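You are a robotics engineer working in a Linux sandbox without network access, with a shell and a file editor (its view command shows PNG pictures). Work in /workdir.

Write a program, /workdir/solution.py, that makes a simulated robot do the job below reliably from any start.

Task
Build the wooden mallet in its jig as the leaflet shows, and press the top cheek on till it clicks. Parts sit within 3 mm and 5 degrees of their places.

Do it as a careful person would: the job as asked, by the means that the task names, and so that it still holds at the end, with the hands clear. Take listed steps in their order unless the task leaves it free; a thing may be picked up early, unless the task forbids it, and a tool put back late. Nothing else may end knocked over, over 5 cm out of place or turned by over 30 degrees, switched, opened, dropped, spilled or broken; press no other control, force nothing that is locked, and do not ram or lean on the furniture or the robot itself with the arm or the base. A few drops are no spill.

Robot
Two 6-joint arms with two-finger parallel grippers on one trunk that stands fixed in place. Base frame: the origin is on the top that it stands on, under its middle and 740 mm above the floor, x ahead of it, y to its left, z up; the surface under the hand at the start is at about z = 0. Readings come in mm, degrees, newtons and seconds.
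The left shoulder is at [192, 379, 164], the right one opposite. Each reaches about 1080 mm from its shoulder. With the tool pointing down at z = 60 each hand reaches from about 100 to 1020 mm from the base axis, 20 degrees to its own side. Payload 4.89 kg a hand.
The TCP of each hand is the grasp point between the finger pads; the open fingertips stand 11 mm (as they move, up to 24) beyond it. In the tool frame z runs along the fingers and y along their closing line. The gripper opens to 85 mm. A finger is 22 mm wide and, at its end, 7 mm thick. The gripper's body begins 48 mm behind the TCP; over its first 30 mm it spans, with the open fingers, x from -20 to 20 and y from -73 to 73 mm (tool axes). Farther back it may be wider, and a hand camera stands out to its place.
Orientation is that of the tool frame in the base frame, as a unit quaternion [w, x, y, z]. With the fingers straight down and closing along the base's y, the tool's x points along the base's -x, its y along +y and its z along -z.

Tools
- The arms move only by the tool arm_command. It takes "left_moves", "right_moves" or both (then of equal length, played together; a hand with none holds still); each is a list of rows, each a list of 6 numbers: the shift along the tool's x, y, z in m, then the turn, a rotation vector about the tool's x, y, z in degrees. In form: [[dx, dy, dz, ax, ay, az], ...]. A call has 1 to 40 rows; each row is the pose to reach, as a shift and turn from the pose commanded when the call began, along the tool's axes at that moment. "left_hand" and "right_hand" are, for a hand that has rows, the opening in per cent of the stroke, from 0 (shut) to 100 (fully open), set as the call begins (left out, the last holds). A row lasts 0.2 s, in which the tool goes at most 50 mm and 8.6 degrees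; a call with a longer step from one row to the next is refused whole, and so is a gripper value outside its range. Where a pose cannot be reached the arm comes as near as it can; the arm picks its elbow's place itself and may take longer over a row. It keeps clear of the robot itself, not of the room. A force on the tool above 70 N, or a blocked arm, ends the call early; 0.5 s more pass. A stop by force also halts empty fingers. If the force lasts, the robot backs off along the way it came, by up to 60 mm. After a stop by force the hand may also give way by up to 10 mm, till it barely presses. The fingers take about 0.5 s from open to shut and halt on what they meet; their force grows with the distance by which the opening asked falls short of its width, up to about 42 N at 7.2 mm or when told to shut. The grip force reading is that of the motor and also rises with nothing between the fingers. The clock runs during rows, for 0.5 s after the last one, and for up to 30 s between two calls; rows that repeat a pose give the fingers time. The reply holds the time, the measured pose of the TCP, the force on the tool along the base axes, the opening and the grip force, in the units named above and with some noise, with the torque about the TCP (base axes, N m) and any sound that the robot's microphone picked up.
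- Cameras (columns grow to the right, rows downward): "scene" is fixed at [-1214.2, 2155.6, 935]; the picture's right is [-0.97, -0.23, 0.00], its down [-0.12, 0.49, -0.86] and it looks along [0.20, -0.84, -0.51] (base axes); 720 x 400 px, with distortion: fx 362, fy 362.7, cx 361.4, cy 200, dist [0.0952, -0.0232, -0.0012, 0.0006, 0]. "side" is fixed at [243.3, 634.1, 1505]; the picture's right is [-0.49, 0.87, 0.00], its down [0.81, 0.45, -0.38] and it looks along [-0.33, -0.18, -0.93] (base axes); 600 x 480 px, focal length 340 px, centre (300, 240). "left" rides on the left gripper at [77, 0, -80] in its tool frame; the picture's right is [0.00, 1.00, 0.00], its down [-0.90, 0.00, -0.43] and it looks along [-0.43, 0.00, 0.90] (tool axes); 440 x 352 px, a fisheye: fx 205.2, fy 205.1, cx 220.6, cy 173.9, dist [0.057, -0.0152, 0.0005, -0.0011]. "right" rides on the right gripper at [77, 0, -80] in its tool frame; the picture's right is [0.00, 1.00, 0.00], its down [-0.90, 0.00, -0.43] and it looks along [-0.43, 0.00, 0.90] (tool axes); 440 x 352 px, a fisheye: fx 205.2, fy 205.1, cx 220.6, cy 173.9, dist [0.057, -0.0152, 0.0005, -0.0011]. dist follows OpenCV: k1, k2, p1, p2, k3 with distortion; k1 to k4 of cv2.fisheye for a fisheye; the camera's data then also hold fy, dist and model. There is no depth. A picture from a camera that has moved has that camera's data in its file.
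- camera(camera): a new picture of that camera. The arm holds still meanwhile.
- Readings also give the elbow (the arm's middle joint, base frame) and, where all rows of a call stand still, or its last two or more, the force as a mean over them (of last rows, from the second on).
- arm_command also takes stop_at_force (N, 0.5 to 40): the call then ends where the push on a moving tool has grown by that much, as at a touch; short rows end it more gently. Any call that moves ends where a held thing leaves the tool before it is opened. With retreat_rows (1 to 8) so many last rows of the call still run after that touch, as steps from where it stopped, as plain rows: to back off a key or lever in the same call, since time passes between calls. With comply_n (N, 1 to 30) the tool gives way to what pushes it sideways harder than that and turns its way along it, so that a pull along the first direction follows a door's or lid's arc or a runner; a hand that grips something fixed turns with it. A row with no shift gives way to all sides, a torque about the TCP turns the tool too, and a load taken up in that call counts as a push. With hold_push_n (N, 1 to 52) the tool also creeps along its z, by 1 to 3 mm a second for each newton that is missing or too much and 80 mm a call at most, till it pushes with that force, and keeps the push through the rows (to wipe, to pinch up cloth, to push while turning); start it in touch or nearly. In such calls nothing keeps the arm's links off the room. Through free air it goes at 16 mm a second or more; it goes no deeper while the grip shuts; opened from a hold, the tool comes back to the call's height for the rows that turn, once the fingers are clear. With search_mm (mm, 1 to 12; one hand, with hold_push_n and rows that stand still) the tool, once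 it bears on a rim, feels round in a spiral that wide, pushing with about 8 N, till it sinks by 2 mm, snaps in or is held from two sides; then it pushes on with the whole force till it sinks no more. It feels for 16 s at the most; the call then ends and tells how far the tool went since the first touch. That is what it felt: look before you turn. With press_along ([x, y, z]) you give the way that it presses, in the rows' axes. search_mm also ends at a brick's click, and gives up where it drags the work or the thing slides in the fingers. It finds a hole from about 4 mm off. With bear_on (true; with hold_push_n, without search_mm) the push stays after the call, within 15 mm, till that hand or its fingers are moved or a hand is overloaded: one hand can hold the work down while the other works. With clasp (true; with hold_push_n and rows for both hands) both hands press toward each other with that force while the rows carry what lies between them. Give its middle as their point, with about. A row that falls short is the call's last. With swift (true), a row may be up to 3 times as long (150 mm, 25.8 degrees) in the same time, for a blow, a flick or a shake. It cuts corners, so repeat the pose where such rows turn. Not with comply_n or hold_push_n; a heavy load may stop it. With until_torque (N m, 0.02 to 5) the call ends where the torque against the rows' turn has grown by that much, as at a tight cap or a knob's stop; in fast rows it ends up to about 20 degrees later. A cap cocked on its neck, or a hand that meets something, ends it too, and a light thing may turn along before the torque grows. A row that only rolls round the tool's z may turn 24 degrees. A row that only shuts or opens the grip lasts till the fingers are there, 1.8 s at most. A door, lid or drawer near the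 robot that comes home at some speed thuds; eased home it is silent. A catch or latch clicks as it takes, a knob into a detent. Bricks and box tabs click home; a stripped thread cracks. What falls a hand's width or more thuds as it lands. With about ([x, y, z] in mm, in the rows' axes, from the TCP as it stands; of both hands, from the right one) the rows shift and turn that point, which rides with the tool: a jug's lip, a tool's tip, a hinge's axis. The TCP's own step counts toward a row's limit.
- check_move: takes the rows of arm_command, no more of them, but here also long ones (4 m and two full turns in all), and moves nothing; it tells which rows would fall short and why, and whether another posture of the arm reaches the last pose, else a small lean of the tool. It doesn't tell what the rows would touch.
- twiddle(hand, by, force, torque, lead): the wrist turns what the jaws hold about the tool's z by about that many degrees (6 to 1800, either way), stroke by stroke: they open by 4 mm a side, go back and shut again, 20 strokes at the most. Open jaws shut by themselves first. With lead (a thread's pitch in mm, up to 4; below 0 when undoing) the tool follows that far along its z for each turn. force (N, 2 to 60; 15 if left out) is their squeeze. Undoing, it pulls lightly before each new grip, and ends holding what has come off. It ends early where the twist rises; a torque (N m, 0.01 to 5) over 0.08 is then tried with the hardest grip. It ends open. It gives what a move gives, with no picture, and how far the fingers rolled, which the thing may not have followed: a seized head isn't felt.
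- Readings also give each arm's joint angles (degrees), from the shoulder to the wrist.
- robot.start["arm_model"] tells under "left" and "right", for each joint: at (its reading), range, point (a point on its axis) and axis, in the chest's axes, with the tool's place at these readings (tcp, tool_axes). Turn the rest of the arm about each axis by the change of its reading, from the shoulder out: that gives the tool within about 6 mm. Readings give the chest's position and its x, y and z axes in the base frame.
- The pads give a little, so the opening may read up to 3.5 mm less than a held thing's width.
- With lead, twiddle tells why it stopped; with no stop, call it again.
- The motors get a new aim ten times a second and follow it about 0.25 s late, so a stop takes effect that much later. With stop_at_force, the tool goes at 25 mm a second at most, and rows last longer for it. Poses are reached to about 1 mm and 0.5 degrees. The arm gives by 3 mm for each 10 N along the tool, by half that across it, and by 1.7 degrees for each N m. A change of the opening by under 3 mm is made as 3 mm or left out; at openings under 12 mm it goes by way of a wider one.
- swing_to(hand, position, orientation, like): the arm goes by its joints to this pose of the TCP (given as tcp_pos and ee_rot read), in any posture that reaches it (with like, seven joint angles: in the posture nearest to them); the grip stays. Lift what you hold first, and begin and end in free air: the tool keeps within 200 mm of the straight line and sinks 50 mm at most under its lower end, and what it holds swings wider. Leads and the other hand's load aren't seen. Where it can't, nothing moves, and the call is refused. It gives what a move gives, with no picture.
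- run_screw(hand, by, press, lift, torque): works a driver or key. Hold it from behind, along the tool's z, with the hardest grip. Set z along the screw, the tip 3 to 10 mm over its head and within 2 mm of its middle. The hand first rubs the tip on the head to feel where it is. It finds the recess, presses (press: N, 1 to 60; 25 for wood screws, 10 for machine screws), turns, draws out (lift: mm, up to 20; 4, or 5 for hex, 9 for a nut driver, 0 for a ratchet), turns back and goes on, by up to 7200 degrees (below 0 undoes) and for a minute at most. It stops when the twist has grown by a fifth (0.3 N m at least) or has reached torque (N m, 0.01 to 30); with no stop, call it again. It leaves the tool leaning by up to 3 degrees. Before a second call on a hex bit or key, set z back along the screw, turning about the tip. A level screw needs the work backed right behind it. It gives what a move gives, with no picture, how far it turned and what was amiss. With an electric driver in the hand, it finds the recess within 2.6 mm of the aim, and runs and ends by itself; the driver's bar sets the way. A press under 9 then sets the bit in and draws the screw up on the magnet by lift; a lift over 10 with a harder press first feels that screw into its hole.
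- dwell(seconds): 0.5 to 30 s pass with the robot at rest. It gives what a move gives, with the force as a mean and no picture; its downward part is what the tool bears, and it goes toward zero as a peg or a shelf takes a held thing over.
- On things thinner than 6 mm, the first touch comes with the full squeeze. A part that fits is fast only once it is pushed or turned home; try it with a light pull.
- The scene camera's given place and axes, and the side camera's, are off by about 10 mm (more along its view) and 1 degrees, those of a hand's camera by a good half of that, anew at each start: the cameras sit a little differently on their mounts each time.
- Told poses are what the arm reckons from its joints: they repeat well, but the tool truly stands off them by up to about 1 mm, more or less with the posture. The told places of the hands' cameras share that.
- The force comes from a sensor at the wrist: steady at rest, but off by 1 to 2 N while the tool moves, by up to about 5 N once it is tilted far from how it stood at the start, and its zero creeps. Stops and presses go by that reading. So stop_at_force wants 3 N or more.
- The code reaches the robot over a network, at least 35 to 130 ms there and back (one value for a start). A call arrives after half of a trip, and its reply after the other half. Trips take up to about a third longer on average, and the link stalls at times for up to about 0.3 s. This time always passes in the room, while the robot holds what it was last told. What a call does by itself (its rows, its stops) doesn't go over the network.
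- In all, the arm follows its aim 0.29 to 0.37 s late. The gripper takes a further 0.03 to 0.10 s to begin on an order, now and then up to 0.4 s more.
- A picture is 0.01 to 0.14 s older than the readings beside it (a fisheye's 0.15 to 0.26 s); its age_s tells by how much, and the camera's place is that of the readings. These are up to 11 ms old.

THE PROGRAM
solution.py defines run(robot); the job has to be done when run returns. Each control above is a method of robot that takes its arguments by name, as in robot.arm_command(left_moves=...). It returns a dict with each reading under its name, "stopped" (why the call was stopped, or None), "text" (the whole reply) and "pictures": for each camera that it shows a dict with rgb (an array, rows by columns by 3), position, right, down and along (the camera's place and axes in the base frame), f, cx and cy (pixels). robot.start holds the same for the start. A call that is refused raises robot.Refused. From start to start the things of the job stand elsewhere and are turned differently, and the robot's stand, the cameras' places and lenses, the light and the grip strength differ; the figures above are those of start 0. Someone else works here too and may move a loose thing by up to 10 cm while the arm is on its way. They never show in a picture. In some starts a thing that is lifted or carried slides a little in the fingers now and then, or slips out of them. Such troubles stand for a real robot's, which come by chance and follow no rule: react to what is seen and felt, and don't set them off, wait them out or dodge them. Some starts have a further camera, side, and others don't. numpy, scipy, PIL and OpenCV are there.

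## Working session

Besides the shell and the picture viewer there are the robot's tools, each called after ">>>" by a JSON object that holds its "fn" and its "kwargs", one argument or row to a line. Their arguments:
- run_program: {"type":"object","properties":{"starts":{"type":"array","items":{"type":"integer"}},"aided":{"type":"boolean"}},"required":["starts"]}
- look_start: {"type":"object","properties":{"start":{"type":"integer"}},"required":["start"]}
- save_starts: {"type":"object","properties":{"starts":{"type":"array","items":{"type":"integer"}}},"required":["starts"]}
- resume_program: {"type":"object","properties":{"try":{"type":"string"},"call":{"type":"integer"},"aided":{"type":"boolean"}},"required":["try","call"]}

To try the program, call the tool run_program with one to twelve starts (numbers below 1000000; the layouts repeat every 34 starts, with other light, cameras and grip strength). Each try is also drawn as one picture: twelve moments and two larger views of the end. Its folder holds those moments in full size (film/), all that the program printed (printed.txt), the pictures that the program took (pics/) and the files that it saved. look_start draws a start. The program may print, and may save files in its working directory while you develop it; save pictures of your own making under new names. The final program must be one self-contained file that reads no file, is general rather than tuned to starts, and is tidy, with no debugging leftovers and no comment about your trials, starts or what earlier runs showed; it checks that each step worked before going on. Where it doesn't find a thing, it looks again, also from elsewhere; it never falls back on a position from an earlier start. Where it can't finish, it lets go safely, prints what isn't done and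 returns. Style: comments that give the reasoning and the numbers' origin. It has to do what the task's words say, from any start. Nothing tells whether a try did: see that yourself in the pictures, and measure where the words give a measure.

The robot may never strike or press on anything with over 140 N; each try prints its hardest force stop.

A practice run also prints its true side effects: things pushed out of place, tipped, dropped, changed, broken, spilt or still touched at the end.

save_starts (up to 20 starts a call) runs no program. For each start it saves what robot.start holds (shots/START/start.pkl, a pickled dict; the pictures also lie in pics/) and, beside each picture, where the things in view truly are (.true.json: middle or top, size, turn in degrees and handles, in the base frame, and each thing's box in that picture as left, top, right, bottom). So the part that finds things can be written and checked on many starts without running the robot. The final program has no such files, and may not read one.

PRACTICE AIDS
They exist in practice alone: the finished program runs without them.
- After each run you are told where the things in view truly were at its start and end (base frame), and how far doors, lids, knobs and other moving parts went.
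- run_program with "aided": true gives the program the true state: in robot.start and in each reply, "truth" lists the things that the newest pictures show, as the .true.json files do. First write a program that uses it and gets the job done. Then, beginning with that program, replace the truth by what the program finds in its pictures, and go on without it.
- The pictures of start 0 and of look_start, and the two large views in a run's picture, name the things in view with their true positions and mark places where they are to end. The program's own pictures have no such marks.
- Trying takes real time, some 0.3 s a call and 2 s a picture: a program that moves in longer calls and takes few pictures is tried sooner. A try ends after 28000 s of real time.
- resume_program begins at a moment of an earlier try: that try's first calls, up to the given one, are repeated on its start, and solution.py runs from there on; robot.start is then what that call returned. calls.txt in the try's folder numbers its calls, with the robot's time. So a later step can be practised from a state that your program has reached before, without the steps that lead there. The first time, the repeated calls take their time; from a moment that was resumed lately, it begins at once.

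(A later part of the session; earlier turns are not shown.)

```bash
cd /workdir && ls && ls src runs && cat src/a_head.py src/b_kin.py
```

```text
ba0.py
ba1.py
c0.npy
cam.py
dev.py
dims.py
kin.py
lib.py
m1.png
m2.png
m3.png
mont.py
ortho.py
pics
runs
shots
solution.py
src
start0
t1.py
t2.py
tab.py
runs:
003_start0
004_start0
005_start0
006_start0
007_start0
007_start20
007_start7
007_start9

src:
a_head.py
b_kin.py
c_shapes.py
d_vision.py
t_survey.py
"""Builds the wooden mallet in its jig."""
import cv2
import numpy as np
from scipy.ndimage import gaussian_filter1d
from scipy.spatial.transform import Rotation

UP = np.array([0.0, 0.0, 1.0])


class Trouble(Exception):
    """A step cannot be done; the text says what is amiss."""


def unit(v):
    return v / np.maximum(np.linalg.norm(v, axis=-1, keepdims=True), 1e-9)


def wrap(degrees, period=360.0):
    return (degrees + period / 2) % period - period / 2


def frame(x=0.0, y=0.0, z=0.0, yaw=0.0):
    """A level 4 x 4 frame."""
    return nudge([x, y, z, 0.0, 0.0, yaw])


def nudge(step):
    """The frame that a shift (mm) and a rotation vector (degrees) lead to."""
    result = np.eye(4)
    result[:3, :3] = cv2.Rodrigues(np.radians(np.asarray(step[3:], float)))[0]
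    result[:3, 3] = step[:3]
    return result


def apply(transform, points):
    return np.asarray(points, float) @ transform[:3, :3].T + transform[:3, 3]


def heading(transform):
    """The turn of a frame about the vertical, read from its y axis."""
    return np.degrees(np.arctan2(-transform[0, 1], transform[1, 1]))


def lean(transform):
    """How far a frame's z axis is off the vertical."""
    return np.degrees(np.arccos(np.clip(transform[2, 2], -1, 1)))


# ---------------------------------------------------------------------------
# The arms
#
# A tool pose is (x, y, z, yaw, tilt).  The closing line always stays level, as
# the parts' gripped faces are upright.  With a tilt the wrist leans towards
# the direction `yaw`, and the camera, on the other side, rises.

# Link sizes in mm, from robot.start["arm_model"]; the arms are mirror images.
ARM_BASE = {"left": np.array([60.0, 420.0, 164.0]), "right": np.array([60.0, -420.0, 164.0])}
UPPER_ARM, FOREARM, WRIST_ASIDE, WRIST_AHEAD, WRIST_TO_TCP = 425.0, 392.0, 134.0, 100.0, 242.0
MAST = (np.zeros(3), np.array([0.0, 0.0, 1200.0]), 45.0)  # the post between the arms


def tool_frames(poses):
    poses = np.asarray(poses, float)
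    yaw, tilt = np.radians(poses[..., 3]), np.radians(poses[..., 4:5])
    ahead = np.stack([np.cos(yaw), np.sin(yaw), 0 * yaw], -1)
    result = np.zeros(poses.shape[:-1] + (4, 4))
    result[..., :3, 0] = np.sin(tilt) * UP - np.cos(tilt) * ahead
    result[..., :3, 1] = np.cross(UP, ahead)
    result[..., :3, 2] = -np.cos(tilt) * UP - np.sin(tilt) * ahead
    result[..., :3, 3] = poses[..., :3]
    result[..., 3, 3] = 1
    return result


def tool_pose(transform):
    """The pose nearest to a tool frame."""
    return np.r_[transform[:3, 3], heading(transform), np.degrees(np.arctan2(transform[2, 0], -transform[2, 2]))]


def fingertip(width):
    """How far the fingertips stand beyond the TCP, as felt on the bench."""
    return np.interp(width, [17, 29, 42, 58, 68, 85], [24.4, 23.9, 22.4, 20.0, 17.0, 11.1])


def gap(capsule, other):
    """Distance between capsules (end, end, radius); the first is sampled along its length."""
    start, end, radius = capsule
    points = start + np.linspace(0, 1, 9).reshape((-1,) + (1,) * start.ndim) * (end - start)
    axis = other[1] - other[0]
    along = np.clip(((points - other[0]) * axis).sum(-1) / (axis * axis).sum(-1), 0, 1)
    return np.linalg.norm(points - other[0] - along[..., None] * axis, axis=-1).min(0) - radius - other[2]


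class Posture:
    """Elbow-up inverse kinematics of one arm for many tool poses, with capsules round its links."""

    def __init__(self, side, poses):
        tool = tool_frames(np.atleast_2d(poses))
        tcp, across, closing, along = (tool[:, :3, k] for k in (3, 0, 1, 2))
        hand = 1.0 if side == "right" else -1.0
        base = ARM_BASE[side]
        wrist3 = tcp - WRIST_TO_TCP * along
        out = wrist3 - base
        radius = np.hypot(out[:, 0], out[:, 1])
        bearing = np.arctan2(out[:, 1], out[:, 0]) - hand * np.arcsin(np.minimum(WRIST_ASIDE / radius, 1))
        ahead = np.stack([np.cos(bearing), np.sin(bearing), 0 * bearing], -1)
        aside = hand * np.cross(UP, ahead)
        link = hand * unit(np.cross(along, aside))
        wrist2 = wrist3 - WRIST_AHEAD * link
        wrist1 = wrist2 - 127 * aside
        forward, rise = ((wrist1 - base) * ahead).sum(-1), wrist1[:, 2] - base[2]
        cosine = (forward ** 2 + rise ** 2 - UPPER_ARM ** 2 - FOREARM ** 2) / (2 * UPPER_ARM * FOREARM)
        bend = np.arccos(np.clip(cosine, -1, 1))
        lift = np.arctan2(forward, rise) - np.arctan2(FOREARM * np.sin(bend), UPPER_ARM + FOREARM * np.cos(bend))
        upper = np.sin(lift)[:, None] * ahead + np.cos(lift)[:, None] * UP
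        elbow = base + 7 * aside + UPPER_ARM * upper
        roll = np.degrees(np.arctan2((np.cross(-link, across) * along).sum(-1), -(link * across).sum(-1)))
        self.bearing = wrap(np.degrees(bearing))
        # The joints' ranges less a few degrees; a nearly straight elbow is left out too.
        self.reachable = ((radius > WRIST_ASIDE + 20) & (abs(self.bearing) < 166) & (abs(roll) < 168)
                          & (bend > np.radians(20)) & (bend < np.radians(161)) & (lift > np.radians(-90)))
        centre = np.broadcast_to(base, tcp.shape)
        self.trunk = [(centre - 164 * UP, centre + 20 * UP, 60),
                      (base + 38 * aside, base + 158 * aside, 60),
                      (base + 138 * aside, base + 138 * aside + 400 * upper, 50)]
        self.forearm = [(elbow + 20 * aside, elbow + 140 * aside, 55), (elbow, wrist1, 38)]
        self.wrist = [(wrist1 - 20 * aside, wrist1 + 120 * aside, 40),
                      (wrist2 - 10 * link, wrist2 + 110 * link, 40),
                      (wrist3 - 20 * along, wrist3 + 100 * along, 40)]
        self.hand = [(tcp - 142 * along, tcp - 52 * along, 22),
                     (tcp - 65 * along - 40 * closing, tcp - 65 * along + 40 * closing, 22),
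                     (tcp + 77 * across - 100 * along, tcp + 47 * across - 105 * along, 2)]
        self.links = self.trunk + self.forearm + self.wrist + self.hand

    def free(self, others):
        """Which poses keep clear of the robot itself.

        With these capsules, 40 mm is the distance at which check_move stops objecting.
        """
        gaps = [gap(a, b) for a in self.wrist + self.hand for b in self.trunk]
        gaps += [gap(a, b) - 10 for a in self.links[1:] for b in others]
        return self.reachable & (np.min(gaps, 0) > 40)
```

```bash
cd /workdir && cat src/c_shapes.py src/d_vision.py
```

```text
# ---------------------------------------------------------------------------
# The parts and the jig
#
# Sizes in mm, measured in calibrated close views.  Each frame has its origin
# on the underside and, once the part is built in, the jig's axes: x along the
# mallet's head, y from the handle towards the head.

THICK = 19.0  # every part is cut from the same board
BOARD_TOP = 12.0
PEGS = [(x, y) for x in (-45.0, 45.0) for y in (-14.0, 14.0)]
PEG_RADIUS, PEG_TOP = 4.0, 49.0

# Weights of red, green and blue under which a surface is brighter than its surroundings.
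REDDISH = (1.3, -0.8, 0.0)
RED_ON_GREEN = (1.2, -1.2, 0.0)
PALE = (0.4, 0.3, 0.1)
DARK = (-0.6, -0.2, 0.0)


def rectangle(x0, x1, y0, y1):
    x0, x1, y0, y1 = min(x0, x1), max(x0, x1), min(y0, y1), max(y0, y1)
    return [(x0, y0), (x1, y0), (x1, y1), (x0, y1)]


class Slab:
    """An upright convex prism; its corners run anticlockwise."""

    def __init__(self, corners, low, high, tint=PALE, creased=True):
        self.corners, self.low, self.high = np.array(corners, float), low, high
        self.tint, self.creased = tint, creased
        along = unit(np.roll(self.corners, -1, 0) - self.corners)
        self.sides = np.c_[along[:, 1], -along[:, 0], np.zeros(len(along))]
        self.normals = np.vstack([self.sides, UP, -UP])
        self.offsets = np.r_[(self.sides[:, :2] * self.corners).sum(1), high, -low]

    def depth(self, points):
        """How far inside the points lie; negative outside."""
        return (self.offsets - points @ self.normals.T).min(-1)

    def hides(self, points, eye, grow):
        """Whether the sight lines from the points to the eye cross the slab, grown by so much."""
        room = self.offsets + grow - points @ self.normals.T
        rate = (eye - points) @ self.normals.T
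        crossing = room / np.where(abs(rate) < 1e-9, 1e-9, rate)
        enter = np.where(rate <= -1e-9, crossing, 0).max(-1)
        leave = np.where(rate > -1e-9, crossing, 1).min(-1)
        return enter < leave


class Shape:
    """Slabs, round holes in the top, and pegs, with sample points along their edges."""

    def __init__(self, slabs, holes=(), pegs=(), spacing=3.0):
        self.slabs, self.holes, self.pegs = slabs, holes, pegs
        self.top = slabs[0].high
        rows = []
        for slab in slabs:
            for start, end, side in zip(slab.corners, np.roll(slab.corners, -1, 0), slab.sides):
                length = np.linalg.norm(end - start)
                count = max(1, int(length / spacing))
                for share in (1.5 + (np.arange(count) + 0.5) / count * (length - 3)) / length:
                    point = np.r_[start + share * (end - start), slab.high]
                    if all(other.depth(point + 0.5 * side - 0.5 * UP) < 0 for other in slabs):
                        rows.append([*point, *side, *slab.tint, slab.high - slab.low, slab.creased])
        rows = np.array(rows)
        self.rim, self.outward, self.tint = rows[:, :3], rows[:, 3:6], rows[:, 6:9]
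        self.wall, self.creased = rows[:, 9], rows[:, 10] > 0
        turn = np.linspace(0, 2 * np.pi, 16, endpoint=False)
        self.ring = np.c_[np.cos(turn), np.sin(turn), 0 * turn]
        self.posts = [Slab(np.add(peg, PEG_RADIUS * self.ring[::2, :2]), THICK, PEG_TOP) for peg in pegs]
        self.solids = slabs + self.posts

    def edges(self, eye, focal, fine):
        """The edges that face the eye: (points, tangents, outward directions, tints).

        Outlines are always there; the creases between top and side are added for fine work.
        """
        sight = eye - self.rim
        distance = np.linalg.norm(sight, axis=1)
        # How wide the side face looks, in pixels.  A narrow one blurs its two edges together.
        wide = focal * self.wall * (sight * self.outward).sum(1) / distance ** 2
        near = wide > (3.0 if fine else 0.6)
        top = (wide < 0.6) | (near & self.creased & fine)
        points = [self.rim[top], self.rim[near] - self.wall[near, None] * UP]
        outward = [self.outward[top], self.outward[near]]
        tints = [np.where((wide < 0.6)[:, None], self.tint, PALE)[top], self.tint[near]]
        tangents = [np.cross(UP, side) for side in outward]

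        def add(where, along, side, tint):
            points.append(where)
            tangents.append(np.broadcast_to(along, where.shape))
            outward.append(np.broadcast_to(side, where.shape))
            tints.append(np.broadcast_to(tint, where.shape))

        for hole in self.holes if fine else ():
            add(np.r_[hole, self.top] + PEG_RADIUS * self.ring, np.cross(UP, self.ring), self.ring, DARK)
        for peg in self.pegs if fine else ():
            foot = np.r_[peg, 0.0]
            away = np.hypot(*(eye - foot)[:2])
            towards = unit((eye - foot) * [1, 1, 0])
            grazing = min(PEG_RADIUS / max(away, 1e-6), 1.0)
            tip = self.ring[self.ring @ towards < grazing]  # the rim under the 1 mm chamfer
            add(foot + (PEG_TOP - 1) * UP + 0.97 * PEG_RADIUS * tip, np.cross(UP, tip), tip, PALE)
            if grazing < 0.5:
                for sign in (-1, 1):
                    side = grazing * towards + sign * np.sqrt(1 - grazing ** 2) * np.cross(UP, towards)
                    heights = np.arange(THICK + 6, PEG_TOP - 2, 3.0)[:, None]
                    add(foot + PEG_RADIUS * side + heights * UP, UP, side, PALE)
        return tuple(np.vstack(part) for part in (points, tangents, outward, tints))


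def core_block(sign):
    """The block for the end of the head at sign * x.  Its inner face slopes by 5 degrees."""
    corners = [(sign * x, y) for x, y in [(-31.8, -29), (20, -29), (20, 29), (-26.7, 29)]]
    return Shape([Slab(corners[::sign], 0, THICK, REDDISH)], holes=[(0, -14), (0, 14)])


def handle_shape():
    """A dovetail at the head's end (+y), a waist, and a grip with a hanging hole."""
    half_widths = [(-150, 16.9), (-80, 16.2), (45, 12.8), (86, 12.8), (150, 18.2)]
    slabs = [Slab([(-w0, y0), (w0, y0), (w1, y1), (-w1, y1)], 0, THICK, (0.9, -0.1, 0.0))
             for (y0, w0), (y1, w1) in zip(half_widths, half_widths[1:])]
    return Shape(slabs, holes=[(0, -135)], spacing=5.0)


def jig_shape():
    """The board, the four corner stops round the head, and the saddle for the handle."""
    slabs = [Slab(rectangle(-82, 82, -275, 54), 0, BOARD_TOP, RED_ON_GREEN, creased=False)]
    for sx in (-1, 1):
        for sy in (-1, 1):
            slabs.append(Slab(rectangle(sx * 65.6, sx * 77.5, sy * 14, sy * 41.5), BOARD_TOP, 19.6, creased=False))
            slabs.append(Slab(rectangle(sx * 42, sx * 65.6, sy * 29.6, sy * 41.5), BOARD_TOP, 19.6, creased=False))
        slabs.append(Slab(rectangle(sx * 18.5, sx * 32, -245, -215), BOARD_TOP, 38.6, creased=False))
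    slabs.append(Slab(rectangle(-18.5, 18.5, -245, -215), BOARD_TOP, BOARD_TOP + THICK, creased=False))
    return Shape(slabs, spacing=5.0)


CHEEK = Slab(rectangle(-65, 65, -29, 29), 0, THICK, REDDISH)
SHAPES = {
    "jig": jig_shape(),
    "pegged cheek": Shape([CHEEK], pegs=PEGS),
    "far block": core_block(1),
    "near block": core_block(-1),
    "handle": handle_shape(),
    "top cheek": Shape([CHEEK]),
}


class Body:
    """A part or the jig, with its frame in the base frame."""

    def __init__(self, name, pose):
        self.name, self.shape, self.pose = name, SHAPES[name], pose

    @property
    def place(self):
        return self.pose[:3, 3]


# ---------------------------------------------------------------------------
# Seeing

def gripper_slabs(width):
    """Boxes round the pads, their links and the gripper's body, in the tool frame."""
    tip, half = fingertip(width), width / 2
    slabs = [Slab(rectangle(-38, 38, -45, 45), -150, -70)]
    for sign in (-1, 1):
        slabs.append(Slab(rectangle(-11, 11, sign * half, sign * (half + 9)), tip - 38, tip))
        slabs.append(Slab(rectangle(-15, 15, sign * (half + 2), sign * (half + 32)), tip - 62, tip - 30))
        slabs.append(Slab(rectangle(-20, 20, 0, sign * 73), -90, min(tip - 55, -40)))
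    return slabs


class Camera:
    """A hand camera.  `mount` takes its told frame to its true one."""

    def __init__(self):
        self.mount = np.eye(4)
        self.pictures = []  # those that the mount is fitted to


class Picture:
    """A fisheye picture, and what the robot itself hides in it."""

    def __init__(self, data, camera, tool, width, links):
        self.rgb = data["rgb"].astype(np.float32)
        self.focal = np.array([data["f"], data.get("fy", data["f"])])
        self.centre = np.array([data["cx"], data["cy"]])
        self.distortion = np.asarray(data["dist"], float)
        self.camera, self.tool, self.links = camera, tool, links
        self.gripper = gripper_slabs(width)
        left, _, right = np.linalg.svd(np.c_[data["right"], data["down"], data["along"]])
        self.told = np.eye(4)
        self.told[:3, :3], self.told[:3, 3] = left @ right, data["position"]

    @property
    def pose(self):
        return self.told @ self.camera.mount

    def lens(self, points):
        """Pixels of points in the camera's frame."""
        radius = np.maximum(np.hypot(points[..., 0], points[..., 1]), 1e-9)
        angle = np.minimum(np.arctan2(radius, points[..., 2]), 1.4)
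        bent = angle * np.polyval(np.r_[self.distortion[::-1], 1], angle ** 2)
        return self.centre + self.focal * points[..., :2] * (bent / radius)[..., None]

    def project(self, points):
        return self.lens(apply(np.linalg.inv(self.pose), points))

    def inside(self, pixels, border=4):
        """Within the frame and the lens's bright circle (1.08 focal lengths)."""
        size = np.array(self.rgb.shape[1::-1])
        return ((pixels > border).all(-1) & (pixels < size - 1 - border).all(-1)
                & (np.linalg.norm((pixels - self.centre) / self.focal, axis=-1) < 1.08))

    def sample(self, pixels, image=None):
        grid = pixels.reshape(-1, pixels.shape[-2], 2).astype(np.float32)
        values = cv2.remap(self.rgb if image is None else image, grid[..., 0], grid[..., 1], cv2.INTER_LINEAR)
        return values.reshape(pixels.shape[:-1] + values.shape[2:])

    def shows(self, points, body=None, others=()):
        """Which points (base frame) are in plain view."""
        eye = self.pose[:3, 3]
        seen = self.inside(self.project(points))
        blockers = [(self.tool, self.gripper, 1.5)]
        blockers += [(other.pose, other.shape.solids, 1.0) for other in others if other is not body]
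        if body is not None:
            blockers.append((body.pose, body.shape.solids, -0.4))
        for pose, slabs, grow in blockers:
            back = np.linalg.inv(pose)
            local, local_eye = apply(back, points), apply(back, eye)
            for slab in slabs:
                seen &= ~slab.hides(local, local_eye, grow)
        sight = points - eye
        for start, end, radius in self.links:
            for centre in np.linspace(start, end, 2 + int(np.linalg.norm(end - start) / radius)):
                share = np.clip(sight @ (centre - eye) / (sight * sight).sum(-1), 0, 1)
                seen &= np.linalg.norm(eye + share[..., None] * sight - centre, axis=-1) > radius + 5
        return seen

    def mat(self):
        """Which pixels show the bench's green mat."""
        red, green, blue = cv2.GaussianBlur(self.rgb, (0, 0), 0.8).transpose(2, 0, 1)
        mask = (green > 1.07 * red + 1) & (green > 0.97 * blue) & (green > 14)
        return cv2.morphologyEx(mask.astype(np.uint8), cv2.MORPH_OPEN, np.ones((2, 2), np.uint8))


class Match:
    """Where a picture shows a body's edges, each sought within `reach` pixels of its expected place."""

    FAINT = 2.5  # grey levels per pixel; the grain of wood and camera stays under this

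    def __init__(self, picture, body, others, reach, fine):
        self.picture, self.body = picture, body
        to_camera = np.linalg.inv(picture.pose) @ body.pose
        points, tangents, outward, tints = body.shape.edges(np.linalg.inv(to_camera)[:3, 3], picture.focal[0], fine)
        seen = picture.shows(apply(body.pose, points), body, others)
        self.points, tangents, outward, tints = points[seen], tangents[seen], outward[seen], tints[seen]
        self.count = len(self.points)
        if not self.count:
            return
        pixels = picture.lens(apply(to_camera, self.points))
        along = unit(picture.lens(apply(to_camera, self.points + 0.1 * tangents)) - pixels)
        self.across = along[:, ::-1] * [1, -1]
        self.across *= np.sign(((picture.lens(apply(to_camera, self.points + 0.1 * outward)) - pixels)
                                * self.across).sum(1, keepdims=True))
        steps = np.arange(-reach - 2.5, reach + 2.51, 0.5)
        line = pixels[:, None] + steps[:, None] * self.across[:, None]
        profile = np.mean([picture.sample(line + shift * along[:, None]) for shift in (-1.5, -0.5, 0.5, 1.5)], 0)
        fall = -2 * gaussian_filter1d((profile * tints[:, None]).sum(-1), 1.5, order=1)[:, 4:-4]
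        steps, before, here, after = steps[5:-5], fall[:, :-2], fall[:, 1:-1], fall[:, 2:]
        peaks = np.where((here >= before) & (here > after), here, 0)
        best = (np.sqrt(np.maximum(peaks, 0)) * (1 - 0.4 * (steps / reach) ** 2)).argmax(1)
        before, here, after, self.strength = (a[np.arange(self.count), best] for a in (before, here, after, peaks))
        self.offset = steps[best] + 0.25 * (before - after) / np.minimum(before - 2 * here + after, -1e-6)
        self.found = self.strength > self.FAINT
        self.targets = pixels + np.where(self.found, self.offset, 0)[:, None] * self.across

    def linearised(self, scale):
        """Misses in pixels, their weights, and their derivatives by the body's frame and the camera's."""
        to_camera = np.linalg.inv(self.picture.pose) @ self.body.pose
        seen_at = apply(to_camera, self.points)
        pixels = self.picture.lens(seen_at)
        miss = ((pixels - self.targets) * self.across).sum(1)
        slope = np.stack([((self.picture.lens(seen_at + 0.01 * axis) - pixels) * self.across).sum(1)
                          for axis in np.eye(3)], 1) / 0.01
        local = slope @ to_camera[:3, :3]
        weight = self.found * np.minimum(self.strength / 12, 1) / (1 + (miss / scale) ** 2) ** 2
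        return (miss, weight, np.c_[local, np.radians(np.cross(self.points, local))],
                -np.c_[slope, np.radians(np.cross(seen_at, slope))])


# How far a body may be off its first guess: shifts in mm and turns in degrees, in its own frame.
LYING = np.array([20, 20, 0.01, 0.01, 0.01, 15])
TUMBLED = np.array([20, 20, 10, 15, 15, 15])
MOUNT_PLAY = np.array([6, 6, 12, 0.7, 0.7, 0.7])


def difference(before, after):
    """The nudge that leads from one frame to another."""
    step = np.linalg.inv(before) @ after
    return np.r_[step[:3, 3], Rotation.from_matrix(step[:3, :3]).as_rotvec(degrees=True)]


def fit(bodies, pictures, reaches=(4, 3, 2, 1.5), play=LYING, others=(), camera=None):
    """Moves the bodies, and the camera's mount if it is given, till their edges meet the pictures'."""
    guesses = [body.pose for body in bodies] + [np.eye(4)]
    stiffness = 1 / np.r_[np.tile(play, len(bodies)), MOUNT_PLAY] ** 2
    for reach in reaches:
        matches = [(index, Match(picture, body, [*bodies, *others], reach, fine=reach <= 3))
                   for index, body in enumerate(bodies) for picture in pictures]
        for scale in (reach, 0.7 * reach, 0.5 * reach):
            poses = [body.pose for body in bodies] + [camera.mount if camera else np.eye(4)]
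            normal = np.diag(stiffness)
            pull = stiffness * np.concatenate([difference(*pair) for pair in zip(guesses, poses)])
            for index, match in matches:
                if match.count:
                    miss, weight, by_body, by_mount = match.linearised(scale)
                    rows = np.zeros((match.count, len(stiffness)))
                    rows[:, 6 * index:6 * index + 6] = by_body
                    rows[:, -6:] = by_mount * (match.picture.camera is camera)
                    normal += rows.T @ (weight[:, None] * rows)
                    pull += rows.T @ (weight * miss)
            steps = -np.linalg.solve(normal, pull).reshape(-1, 6)
            for body, step in zip(bodies, steps):
                body.pose = body.pose @ nudge(step)
            if camera:
                camera.mount = camera.mount @ nudge(steps[-1])


def support(body, pictures, others=()):
    """The share of the body's visible edges that the pictures show where they belong; near views count most."""
    hits = total = 0.0
    for picture in pictures:
        match = Match(picture, body, others, 2, fine=True)
        if match.count:
            weight = np.linalg.norm(picture.pose[:3, 3] - body.place) ** -2
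            hits += weight * (match.found * np.exp(-0.5 * (match.offset / 0.8) ** 2)).sum()
            total += weight * max(match.count, 0.3 * len(body.shape.rim))
    return hits / total if total else 0.0


def contrast(body, pictures, spots, beside, others=()):
    """How much brighter the spots are than the points beside them (body's frame); None if not in view."""
    spots, beside = apply(body.pose, spots), apply(body.pose, beside)
    ratios, weights = [], []
    for picture in pictures:
        seen = picture.shows(spots, None, [b for b in others if b is not body]) & picture.shows(beside)
        if seen.any():
            one, other = (picture.sample(picture.project(points[seen])) @ PALE + 3 for points in (spots, beside))
            ratios.append(np.median(np.log(one / other)))
            weights.append(np.linalg.norm(picture.pose[:3, 3] - body.place) ** -4)
    return np.exp(np.average(ratios, weights=weights)) if ratios else None


def likeness(body, pictures, others=()):
    """The edge support, cut down where holes, pegs or colour belie the body's name."""
    score, shape = support(body, pictures, others), body.shape
    if shape.holes:
        holes = np.c_[shape.holes, [THICK] * len(shape.holes)]
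        ratio = contrast(body, pictures, holes, holes + [9, 0, 0], others)
        score *= 0.8 if ratio is None else np.interp(ratio, [0.7, 0.9], [1, 0.4])
    elif "cheek" in body.name:
        tips = np.c_[PEGS, [PEG_TOP - 2] * 4]
        ratio = contrast(body, pictures, tips, tips * [0.5, 1, THICK / (PEG_TOP - 2)], others)
        score *= 0.8 if ratio is None else np.interp(ratio, [1.2, 1.5], [0.4, 1] if shape.pegs else [1, 0.4])
    return score


class TopView:
    """The pictures laid together on the level plane at height z."""

    def __init__(self, pictures, z, area, cell):
        (x0, x1), (y0, y1) = area
        self.z, self.cell, self.origin = z, cell, np.array([x0, y0])
        grid = np.stack(np.meshgrid(np.arange(x0, x1, cell), np.arange(y0, y1, cell), [z], indexing="ij"), -1)[:, :, 0]
        self.layers = []
        for picture in pictures:
            seen = picture.shows(grid[::3, ::3].reshape(-1, 3)).reshape(grid[::3, ::3].shape[:2])
            seen = cv2.erode(np.kron(seen, np.ones((3, 3))), np.ones((3, 3)))[:len(grid), :grid.shape[1]]
            weight = seen * (100 / np.linalg.norm(grid - picture.pose[:3, 3], axis=-1)) ** 4
            self.layers.append((cv2.GaussianBlur(picture.sample(picture.project(grid)), (0, 0), 1.0), weight))
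        self.weight = sum(weight for _, weight in self.layers) + 1e-12
        red, _, blue = (sum(rgb * weight[..., None] for rgb, weight in self.layers)).transpose(2, 0, 1)
        green = sum(rgb[..., 1] * weight for rgb, weight in self.layers)
        self.wooden = (red > 0.97 * green) & (red > 1.1 * blue)

    def candidates(self, name, count, turn_step=5.0):
        """Bodies at the places where the outline of the shape's top fits best."""
        shape, bins = SHAPES[name], 24
        level = shape.rim[:, 2] == shape.top
        stride = max(1, level.sum() // 40)
        rim, outward = shape.rim[level][::stride], shape.outward[level][::stride]
        falls = np.zeros((bins,) + self.weight.shape, np.float32)
        for rgb, weight in self.layers:
            by_x, by_y = np.gradient(rgb @ np.float32(shape.slabs[0].tint))
            for k in range(bins // 2):
                angle = 2 * np.pi * k / bins
                fall = -(np.cos(angle) * by_x + np.sin(angle) * by_y)
                square = (fall ** 2 / (np.hypot(by_x, by_y) + 1) / (abs(fall) + 5)) * weight / self.weight
                falls[k] += square * (fall > 0)
                falls[k + bins // 2] += square * (fall < 0)
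        middle = (rim.min(0) + rim.max(0)) / 2 * [1, 1, 0]
        pad = int(np.abs(rim - middle).max() * 1.5 / self.cell) + 2
        falls = np.pad(falls, ((0, 0), (pad, pad), (pad, pad)))
        cells = np.argwhere(cv2.erode(self.wooden.astype(np.uint8), np.ones((5, 5), np.uint8)))
        flat = (cells[:, 0] + pad) * falls.shape[2] + cells[:, 1] + pad
        turns = np.arange(0, 360, turn_step)
        scores = np.zeros((len(turns), len(cells)), np.float32)
        for row, yaw in zip(scores, turns):
            shifts = np.rint(apply(frame(yaw=yaw), rim - middle) / self.cell).astype(int)
            sides = np.rint((np.degrees(np.arctan2(outward[:, 1], outward[:, 0])) + yaw) * bins / 360).astype(int)
            for (dx, dy, _), side in zip(shifts, sides % bins):
                row += falls[side].ravel()[flat + dx * falls.shape[2] + dy]
        bodies = []
        while len(bodies) < count and scores.size and scores.max() > 0.15 * len(rim):
            turn, cell = np.unravel_index(scores.argmax(), scores.shape)
            x, y = self.origin + self.cell * cells[cell]
            bodies.append(Body(name, frame(x, y, self.z - shape.top, turns[turn]) @ frame(*-middle)))
            near = np.linalg.norm(cells - cells[cell], axis=1) * self.cell < 0.4 * np.abs(rim - middle).max()
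            scores[np.ix_(abs(wrap(turns - turns[turn], 180 if "cheek" in name else 360)) < 40, near)] = 0
        return bodies
```

```bash
cd /workdir && cat src/t_survey.py dev.py t1.py t2.py tab.py mont.py
```

```text
import pickle
class Arm:
    def __init__(s,robot,side):
        s.robot=robot;s.side=side;s.read(robot.start)
    def read(s,r):
        w,x,y,z=r[s.side+'_ee_rot'];s.tool=np.eye(4);s.tool[:3,:3]=Rotation.from_quat([x,y,z,w]).as_matrix();s.tool[:3,3]=r[s.side+'_tcp_pos'];s.width=r[s.side+'_width'];s.reply=r
    def go(s,*way,**kw):
        q=tool_pose(s.tool);P=[]
        for g in way:
            g=np.array(g,float)
            n=int(np.ceil(max(1,np.linalg.norm(g[:3]-q[:3])/45,np.linalg.norm(g[3:]-q[3:])/8)))
            P+=[q+(g-q)*(k+1)/n for k in range(n)];q=g
        P+=[q,q]
        ok=Posture(s.side,P).free([MAST])
        if not ok.all():print('NOTFREE',way)
        for i in range(0,len(P),38):
            rel=np.linalg.inv(s.tool)@tool_frames(P[i:i+38])
            rows=np.c_[rel[:,:3,3]/1000,Rotation.from_matrix(rel[:,:3,:3]).as_rotvec(degrees=True)]
            s.read(s.robot.arm_command(**{s.side+'_moves':rows.tolist()},**kw))
        e=tool_pose(s.tool)-q
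        if abs(e[:3]).max()>2 or s.reply['stopped']:print('ERR',s.side,q,e.round(2),s.reply['stopped'])
    def snap(s):
        r=s.robot.camera(camera=s.side);return dict(side=s.side,pic=r['pictures'][s.side],tool=s.tool.copy(),width=s.width,truth=r.get('truth'))
def run(robot):
    L,R=Arm(robot,'left'),Arm(robot,'right');out=[]
    for a in(L,R):
        q=tool_pose(a.tool);q[2]=max(q[2],340);a.go(q)
    R.go([430,-330,380,0,0])
    for q in ([400,800,330,30,25],[486,550,330,0,25],[600,600,330,90,25],[486,300,330,0,25],[600,150,330,-90,25],[450,30,330,-20,25]):
        L.go(q);out.append(L.snap())
    pickle.dump(out,open('out.pkl','wb'))
import pickle,glob,sys,time
exec(''.join(open(f'/workdir/src/{n}.py').read() for n in sorted(x[13:-3] for x in glob.glob('/workdir/src/[a-s]_*.py'))))
from mont import sheet
np.set_printoptions(precision=2,suppress=True,linewidth=150)
def mkpics(o,cams=None):
    cams=cams or {'left':Camera(),'right':Camera()}
    return [Picture(r['pic'],cams[r['side']],r['tool'],r['width'],[(a[0],b[0],c) for a,b,c in Posture(r['side'],tool_pose(r['tool'])).trunk]) for r in o],cams
def overlay(pic,bodies,k=2,crop=None,reach=2):
    im=cv2.resize(pic.rgb.astype(np.uint8),None,fx=k,fy=k,interpolation=cv2.INTER_CUBIC)
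    for b in bodies:
        m=Match(pic,b,bodies,reach,True)
        if not m.count:continue
        for u,f,o in zip(pic.project(apply(b.pose,m.points)),m.found,m.offset):
            cv2.circle(im,tuple(np.rint(((u+.5)*k-.5)*8).astype(int)),8,(0,255,255) if f and abs(o)<.8 else (255,0,255) if f else (255,0,0),-1,cv2.LINE_AA,3)
    return im if crop is None else im[crop[1]*k:crop[3]*k,crop[0]*k:crop[2]*k]
from dev import *
AREA=((0,560),(-260,960))
ims=[]
for d in sorted(glob.glob('runs/007_*')):
    o=pickle.load(open(d+'/out.pkl','rb'));pics,cams=mkpics(o);cam=cams['left']
    t=time.time()
    c=TopView(pics,BOARD_TOP,AREA,5).candidates('jig',2,3)
    R=[]
    for b in c:
        cam.mount=np.eye(4);fit([b],pics,(9,7,5,3,2,1.5),camera=cam);R.append((support(b,pics),b,cam.mount))
    print(d,[(round(s,2),b.place[:2].round(1),round(heading(b.pose),1)) for s,b,m in R],round(time.time()-t,1))
    s,jig,cam.mount=max(R,key=lambda r:r[0]);print('  mount',difference(np.eye(4),cam.mount))
    tv=TopView(pics,THICK,AREA,2);B=[jig]
    for n in list(SHAPES)[1:]:
        c=tv.candidates(n,8 if 'block' in n else 4)
        for b in c:fit([b],pics,(3,2,1.5),others=[jig])
        sc=[likeness(b,pics,[jig]) for b in c];i=np.argsort(sc)[::-1];B.append(c[i[0]])
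        print('  ',n,[(round(float(sc[k]),2),int(k),*c[k].place[:2].round().astype(int).tolist(),round(heading(c[k].pose))) for k in i[:3]],round(time.time()-t,1))
    ims.append(overlay(pics[3],B,crop=(0,0,440,250)))
sheet(ims,2,'m1.png')
from dev import *
o=pickle.load(open('runs/006_start0/out.pkl','rb'))
def tl(r):
    w,x,y,z=r['left_ee_rot'];T=np.eye(4);T[:3,:3]=Rotation.from_quat([x,y,z,w]).as_matrix();T[:3,3]=r['left_tcp_pos'];return T
pics,cams=mkpics([dict(side='left',pic=p,tool=tl(r),width=85) for n,p,r in o]);cam=cams['left']
cam.mount=nudge(np.load('c0.npy'))
B=[Body('jig',frame(272.7,565.3)),Body('pegged cheek',frame(215,729,0,56)),Body('far block',frame(379,686.3,0,-14)),Body('near block',frame(424,241.7,0,-27)),Body('handle',frame(441.5,454.5,0,9.5)),Body('top cheek',frame(181,176,0,91))]
fit(B,pics,(3,2,1.5),camera=cam);print(difference(np.eye(4),cam.mount))
for b in B:
    print(b.name,b.place,round(heading(b.pose),2))
    D={}
    for p in pics:
        if np.linalg.norm(p.pose[:3,3]-b.place)>(330 if b.name in('jig','handle') else 230):continue
        m=Match(p,b,B,3,True)
        if not m.count:continue
        miss,w,J,_=m.linearised(3)
        eye=apply(np.linalg.inv(b.pose),p.pose[:3,3])
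        for P,mi,f,j in zip(m.points,miss,m.found,J):
            g=np.hypot(*j[:2]);ax=int(abs(j[1])>abs(j[0]))
            if abs(j[ax])<.99*g or not f:continue
            v=P[ax] if b.name not in('handle',) or ax==1 else round(P[1]/50)*50
            if 'block' in b.name and ax==0 and abs(v)>25:v=29*np.sign(v)
            if b.name!='jig' and b.name!='handle' and abs(v)<19:continue
            if b.name=='pegged cheek' and P[2]>19.5:continue
            D.setdefault(('xy'[ax],abs(round(v,1)) if b.name!='handle' and abs(v)<100 and abs(v)!=54 else round(v),round(P[2])),[]).append(-mi/g)
    print('   ',' '.join(f'{k[0]}{k[1]:g}z{k[2]}:{np.median(v):+.2f}' for k,v in sorted(D.items()) if len(v)>25))
    if b.name in('jig','handle'):continue
    E=[]
    for p,(n,_,_) in zip(pics,o):
        if np.linalg.norm(p.pose[:3,3]-b.place)<200 and p.shows(b.place[None])[0] and p.project(b.place)[1]<200:
            c=Body(b.name,b.pose@nudge([1,-1,0,0,0,1]));fit([c],[p],play=np.array([3,3,3,.01,.01,3]));E.append(difference(b.pose,c.pose))
    print('    single-view mean',np.mean(E,0),'sd',np.std(E,0),len(E))
import json,glob,pickle,numpy as np
for s in range(34):
    try: st=pickle.load(open(f'shots/{s}/start.pkl','rb'))
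    except Exception as e: continue
    th={}
    for f in glob.glob(f'shots/{s}/pics/*.true.json'):
        for t in json.load(open(f))['things']:
            th[(t['name'],tuple(t['centre']))]=t
    print('==',s,list(st['pictures']),'L',st['left_tcp_pos'],'R',st['right_tcp_pos'],st['chest position'])
    for k in sorted(th):
        t=th[k]
        if 'mallet' in t['name'] or 'jig' in t['name']: print('   ',t['name'],t['centre'],t['size'],t['yaw'],t['tilt'],{a:b for a,b in t.items() if a not in('name','centre','size','yaw','tilt','box','foot_top_z')})
    print('    others',[(k[0],k[1]) for k in sorted(th) if 'mallet' not in k[0]][:12] if s<4 else sorted(set(k[0] for k in th if 'mallet' not in k[0])))
import pickle,sys,numpy as np,cv2
def sheet(ims,cols,name):
    h=max(i.shape[0] for i in ims);w=max(i.shape[1] for i in ims)
    rows=(len(ims)+cols-1)//cols
    o=np.zeros((rows*h,cols*w,3),np.uint8)
    for k,i in enumerate(ims):
        o[k//cols*h:k//cols*h+i.shape[0],k%cols*w:k%cols*w+i.shape[1]]=i
    cv2.imwrite(name,o[...,::-1])
if __name__=='__main__':
    ims=[]
    for s in range(0,8):
        st=pickle.load(open(f'shots/{s}/start.pkl','rb'))
        for c in('right','left'):
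            im=st['pictures'][c]['rgb'].copy(); cv2.putText(im,f'{s}{c}',(5,20),0,.6,(255,255,0),2); ims.append(im)
    sheet(ims,4,'m1.png')
```

View /workdir/start0/pics/000_side.png

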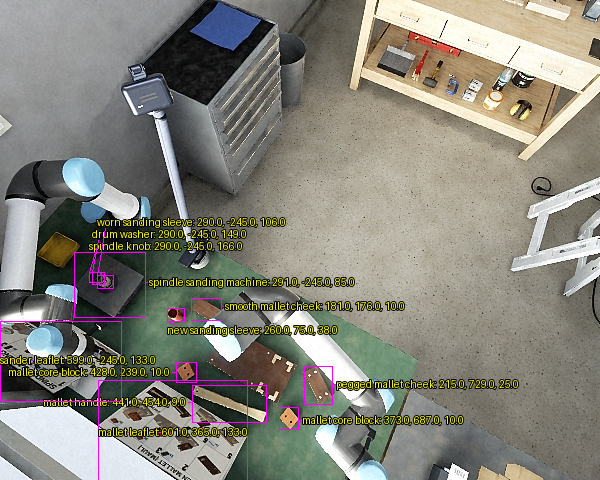

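```bash
cd /workdir && python3 - <<'E'
import json,glob,pickle,numpy as np
for s in range(34):
    st=pickle.load(open(f'shots/{s}/start.pkl','rb'))
    th={}
    for f in glob.glob(f'shots/{s}/pics/*.true.json'):
        for t in json.load(open(f))['things']:
            th[(t['name'],tuple(t['centre']))]=t
    o=[]
    for k in sorted(th):
        t=th[k]
        if 'mallet' in t['name']: o.append(f"{t['name'].replace('mallet','').replace(' ','')[:5]}({t['centre'][0]:.0f},{t['centre'][1]:.0f},{t['yaw']:.0f})")
    print(s,' '.join(o), 'L',np.round(st['left_tcp_pos']).astype(int).tolist())
E
ls runs/006_start0 runs/006_start0/pics | head -30; nproc
```

```text
0 coreb(373,687,-104) coreb(428,239,-117) handl(441,454,-81) leafl(601,365,-90) pegge(215,729,-34) smoot(181,176,1) L [349, 903, 266]
1 coreb(362,707,86) coreb(391,183,-105) handl(403,415,-79) pegge(237,599,-119) smoot(242,107,39) L [319, 791, 267]
2 coreb(263,217,-64) coreb(424,719,-140) handl(403,451,-89) leafl(563,407,-83) pegge(192,716,-94) smoot(104,203,169) L [463, 662, 262]
3 coreb(400,80,-118) coreb(454,608,-1) handl(410,372,-102) leafl(624,443,-93) pegge(176,697,-111) smoot(244,93,-100) L [372, 528, 266]
4 coreb(315,216,-62) coreb(349,700,-116) handl(402,471,-94) pegge(180,693,84) smoot(79,270,-126) L [142, 788, 352]
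5 coreb(325,735,-59) coreb(417,224,-118) handl(438,450,-94) leafl(592,408,-91) pegge(63,638,97) smoot(293,210,13) L [347, 499, 283]
6 coreb(292,789,32) coreb(386,204,-117) handl(437,470,85) leafl(605,391,-84) pegge(100,657,7) smoot(263,193,-103) L [387, 496, 349]
7 coreb(350,-46,-92) coreb(405,451,107) handl(408,236,-92) leafl(599,263,-84) pegge(284,414,-32) smoot(197,-91,121) L [314, 787, 332]
8 coreb(403,591,-11) coreb(404,116,-105) handl(437,387,-93) pegge(181,680,172) smoot(276,102,-162) L [350, 903, 297]
9 coreb(187,358,-89) coreb(430,-73,-87) handl(415,154,-93) leafl(621,237,-87) pegge(390,476,173) smoot(223,-81,169) L [320, 777, 359]
10 coreb(282,721,77) coreb(363,216,-117) handl(398,467,-84) leafl(584,475,-96) pegge(127,694,-118) smoot(102,252,132) L [416, 461, 251]
11 coreb(325,550,22) coreb(422,46,-130) handl(416,322,-84) leafl(620,306,-91) pegge(201,642,152) smoot(222,49,-134) L [350, 896, 337]
12 coreb(354,547,-90) coreb(421,2,-115) handl(421,246,71) leafl(627,191,-89) pegge(231,587,30) smoot(274,-5,68) L [286, 764, 273]
13 coreb(299,240,-66) coreb(408,641,-18) handl(419,439,-92) leafl(572,412,-94) pegge(258,713,50) smoot(134,175,177) L [350, 901, 357]
14 coreb(184,666,-169) coreb(472,236,-115) handl(405,494,-92) pegge(211,806,-122) smoot(148,171,-90) L [154, 796, 309]
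15 coreb(287,218,-128) coreb(381,683,-18) handl(417,441,81) leafl(596,505,-94) pegge(86,621,52) smoot(102,194,-45) L [503, 600, 281]
16 coreb(393,86,-96) coreb(489,635,153) handl(401,373,-92) leafl(573,342,-81) pegge(209,628,170) smoot(233,109,-23) L [309, 781, 276]
17 coreb(412,190,-64) coreb(477,573,17) handl(393,406,90) leafl(597,303,-83) pegge(273,703,121) smoot(221,159,164) L [350, 898, 260]
18 coreb(296,841,88) coreb(322,162,-95) handl(401,542,-94) leafl(592,363,-97) pegge(88,697,-154) smoot(84,223,180) L [350, 899, 253]
19 coreb(392,772,-21) coreb(465,218,-71) handl(397,468,-81) pegge(260,781,-172) smoot(255,232,-86) L [351, 888, 264]
20 coreb(406,-99,-75) coreb(427,354,-44) handl(426,133,-105) leafl(609,221,-86) pegge(121,226,89) smoot(196,-110,24) L [485, 420, 280]
21 coreb(412,12,-67) coreb(435,498,82) handl(424,237,-83) leafl(605,233,-83) pegge(239,529,11) smoot(180,21,-119) L [402, 484, 288]
22 coreb(328,190,-59) coreb(398,739,61) handl(386,497,96) pegge(226,735,-142) smoot(163,258,75) L [350, 900, 341]
23 coreb(421,762,-110) coreb(465,229,-64) handl(400,438,-83) pegge(108,666,-95) smoot(214,202,-129) L [286, 764, 256]
24 coreb(350,44,-81) coreb(404,562,-134) handl(447,284,74) leafl(627,292,-93) pegge(230,589,-1) smoot(150,87,108) L [300, 774, 317]
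25 coreb(334,757,-161) coreb(396,212,-91) handl(380,412,-89) pegge(120,731,-75) smoot(273,167,127) L [156, 797, 280]
26 coreb(270,154,-98) coreb(392,704,-177) handl(412,454,-87) leafl(564,420,-87) pegge(256,748,-88) smoot(112,247,110) L [350, 894, 292]
27 coreb(309,780,-124) coreb(438,219,-125) handl(419,476,-86) pegge(174,695,73) smoot(253,174,-122) L [168, 808, 315]
28 coreb(397,186,-92) coreb(463,718,-9) handl(422,483,-95) pegge(191,667,-65) smoot(291,201,158) L [312, 785, 325]
29 coreb(337,187,-121) coreb(337,661,105) handl(415,458,-88) leafl(585,479,-82) pegge(154,680,53) smoot(245,199,172) L [410, 483, 352]
30 coreb(256,800,-115) coreb(489,249,-107) handl(385,509,-89) pegge(125,684,49) smoot(126,217,-147) L [166, 806, 303]
31 coreb(359,254,-108) coreb(395,682,-83) handl(408,473,-94) pegge(350,813,-138) smoot(207,197,-142) L [350, 894, 271]
32 coreb(416,151,-103) coreb(424,694,146) handl(401,418,-74) leafl(614,368,-93) pegge(234,596,45) smoot(192,118,-93) L [420, 444, 295]
33 coreb(356,727,119) coreb(417,245,-64) handl(408,469,-99) pegge(93,643,33) smoot(335,146,-91) L [307, 780, 306]
runs/006_start0:
calls.txt
film
film.png
out.pkl
pics
printed.txt
solution.py

runs/006_start0/pics:
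000_left.json
000_left.png
000_right.json
000_right.png
000_scene.json
000_scene.png
000_side.json
000_side.png
008_left.json
008_left.png
013_left.json
013_left.png
018_left.json
018_left.png
023_left.json
023_left.png
027_left.json
027_left.png
032_left.json
032_left.png
2
```

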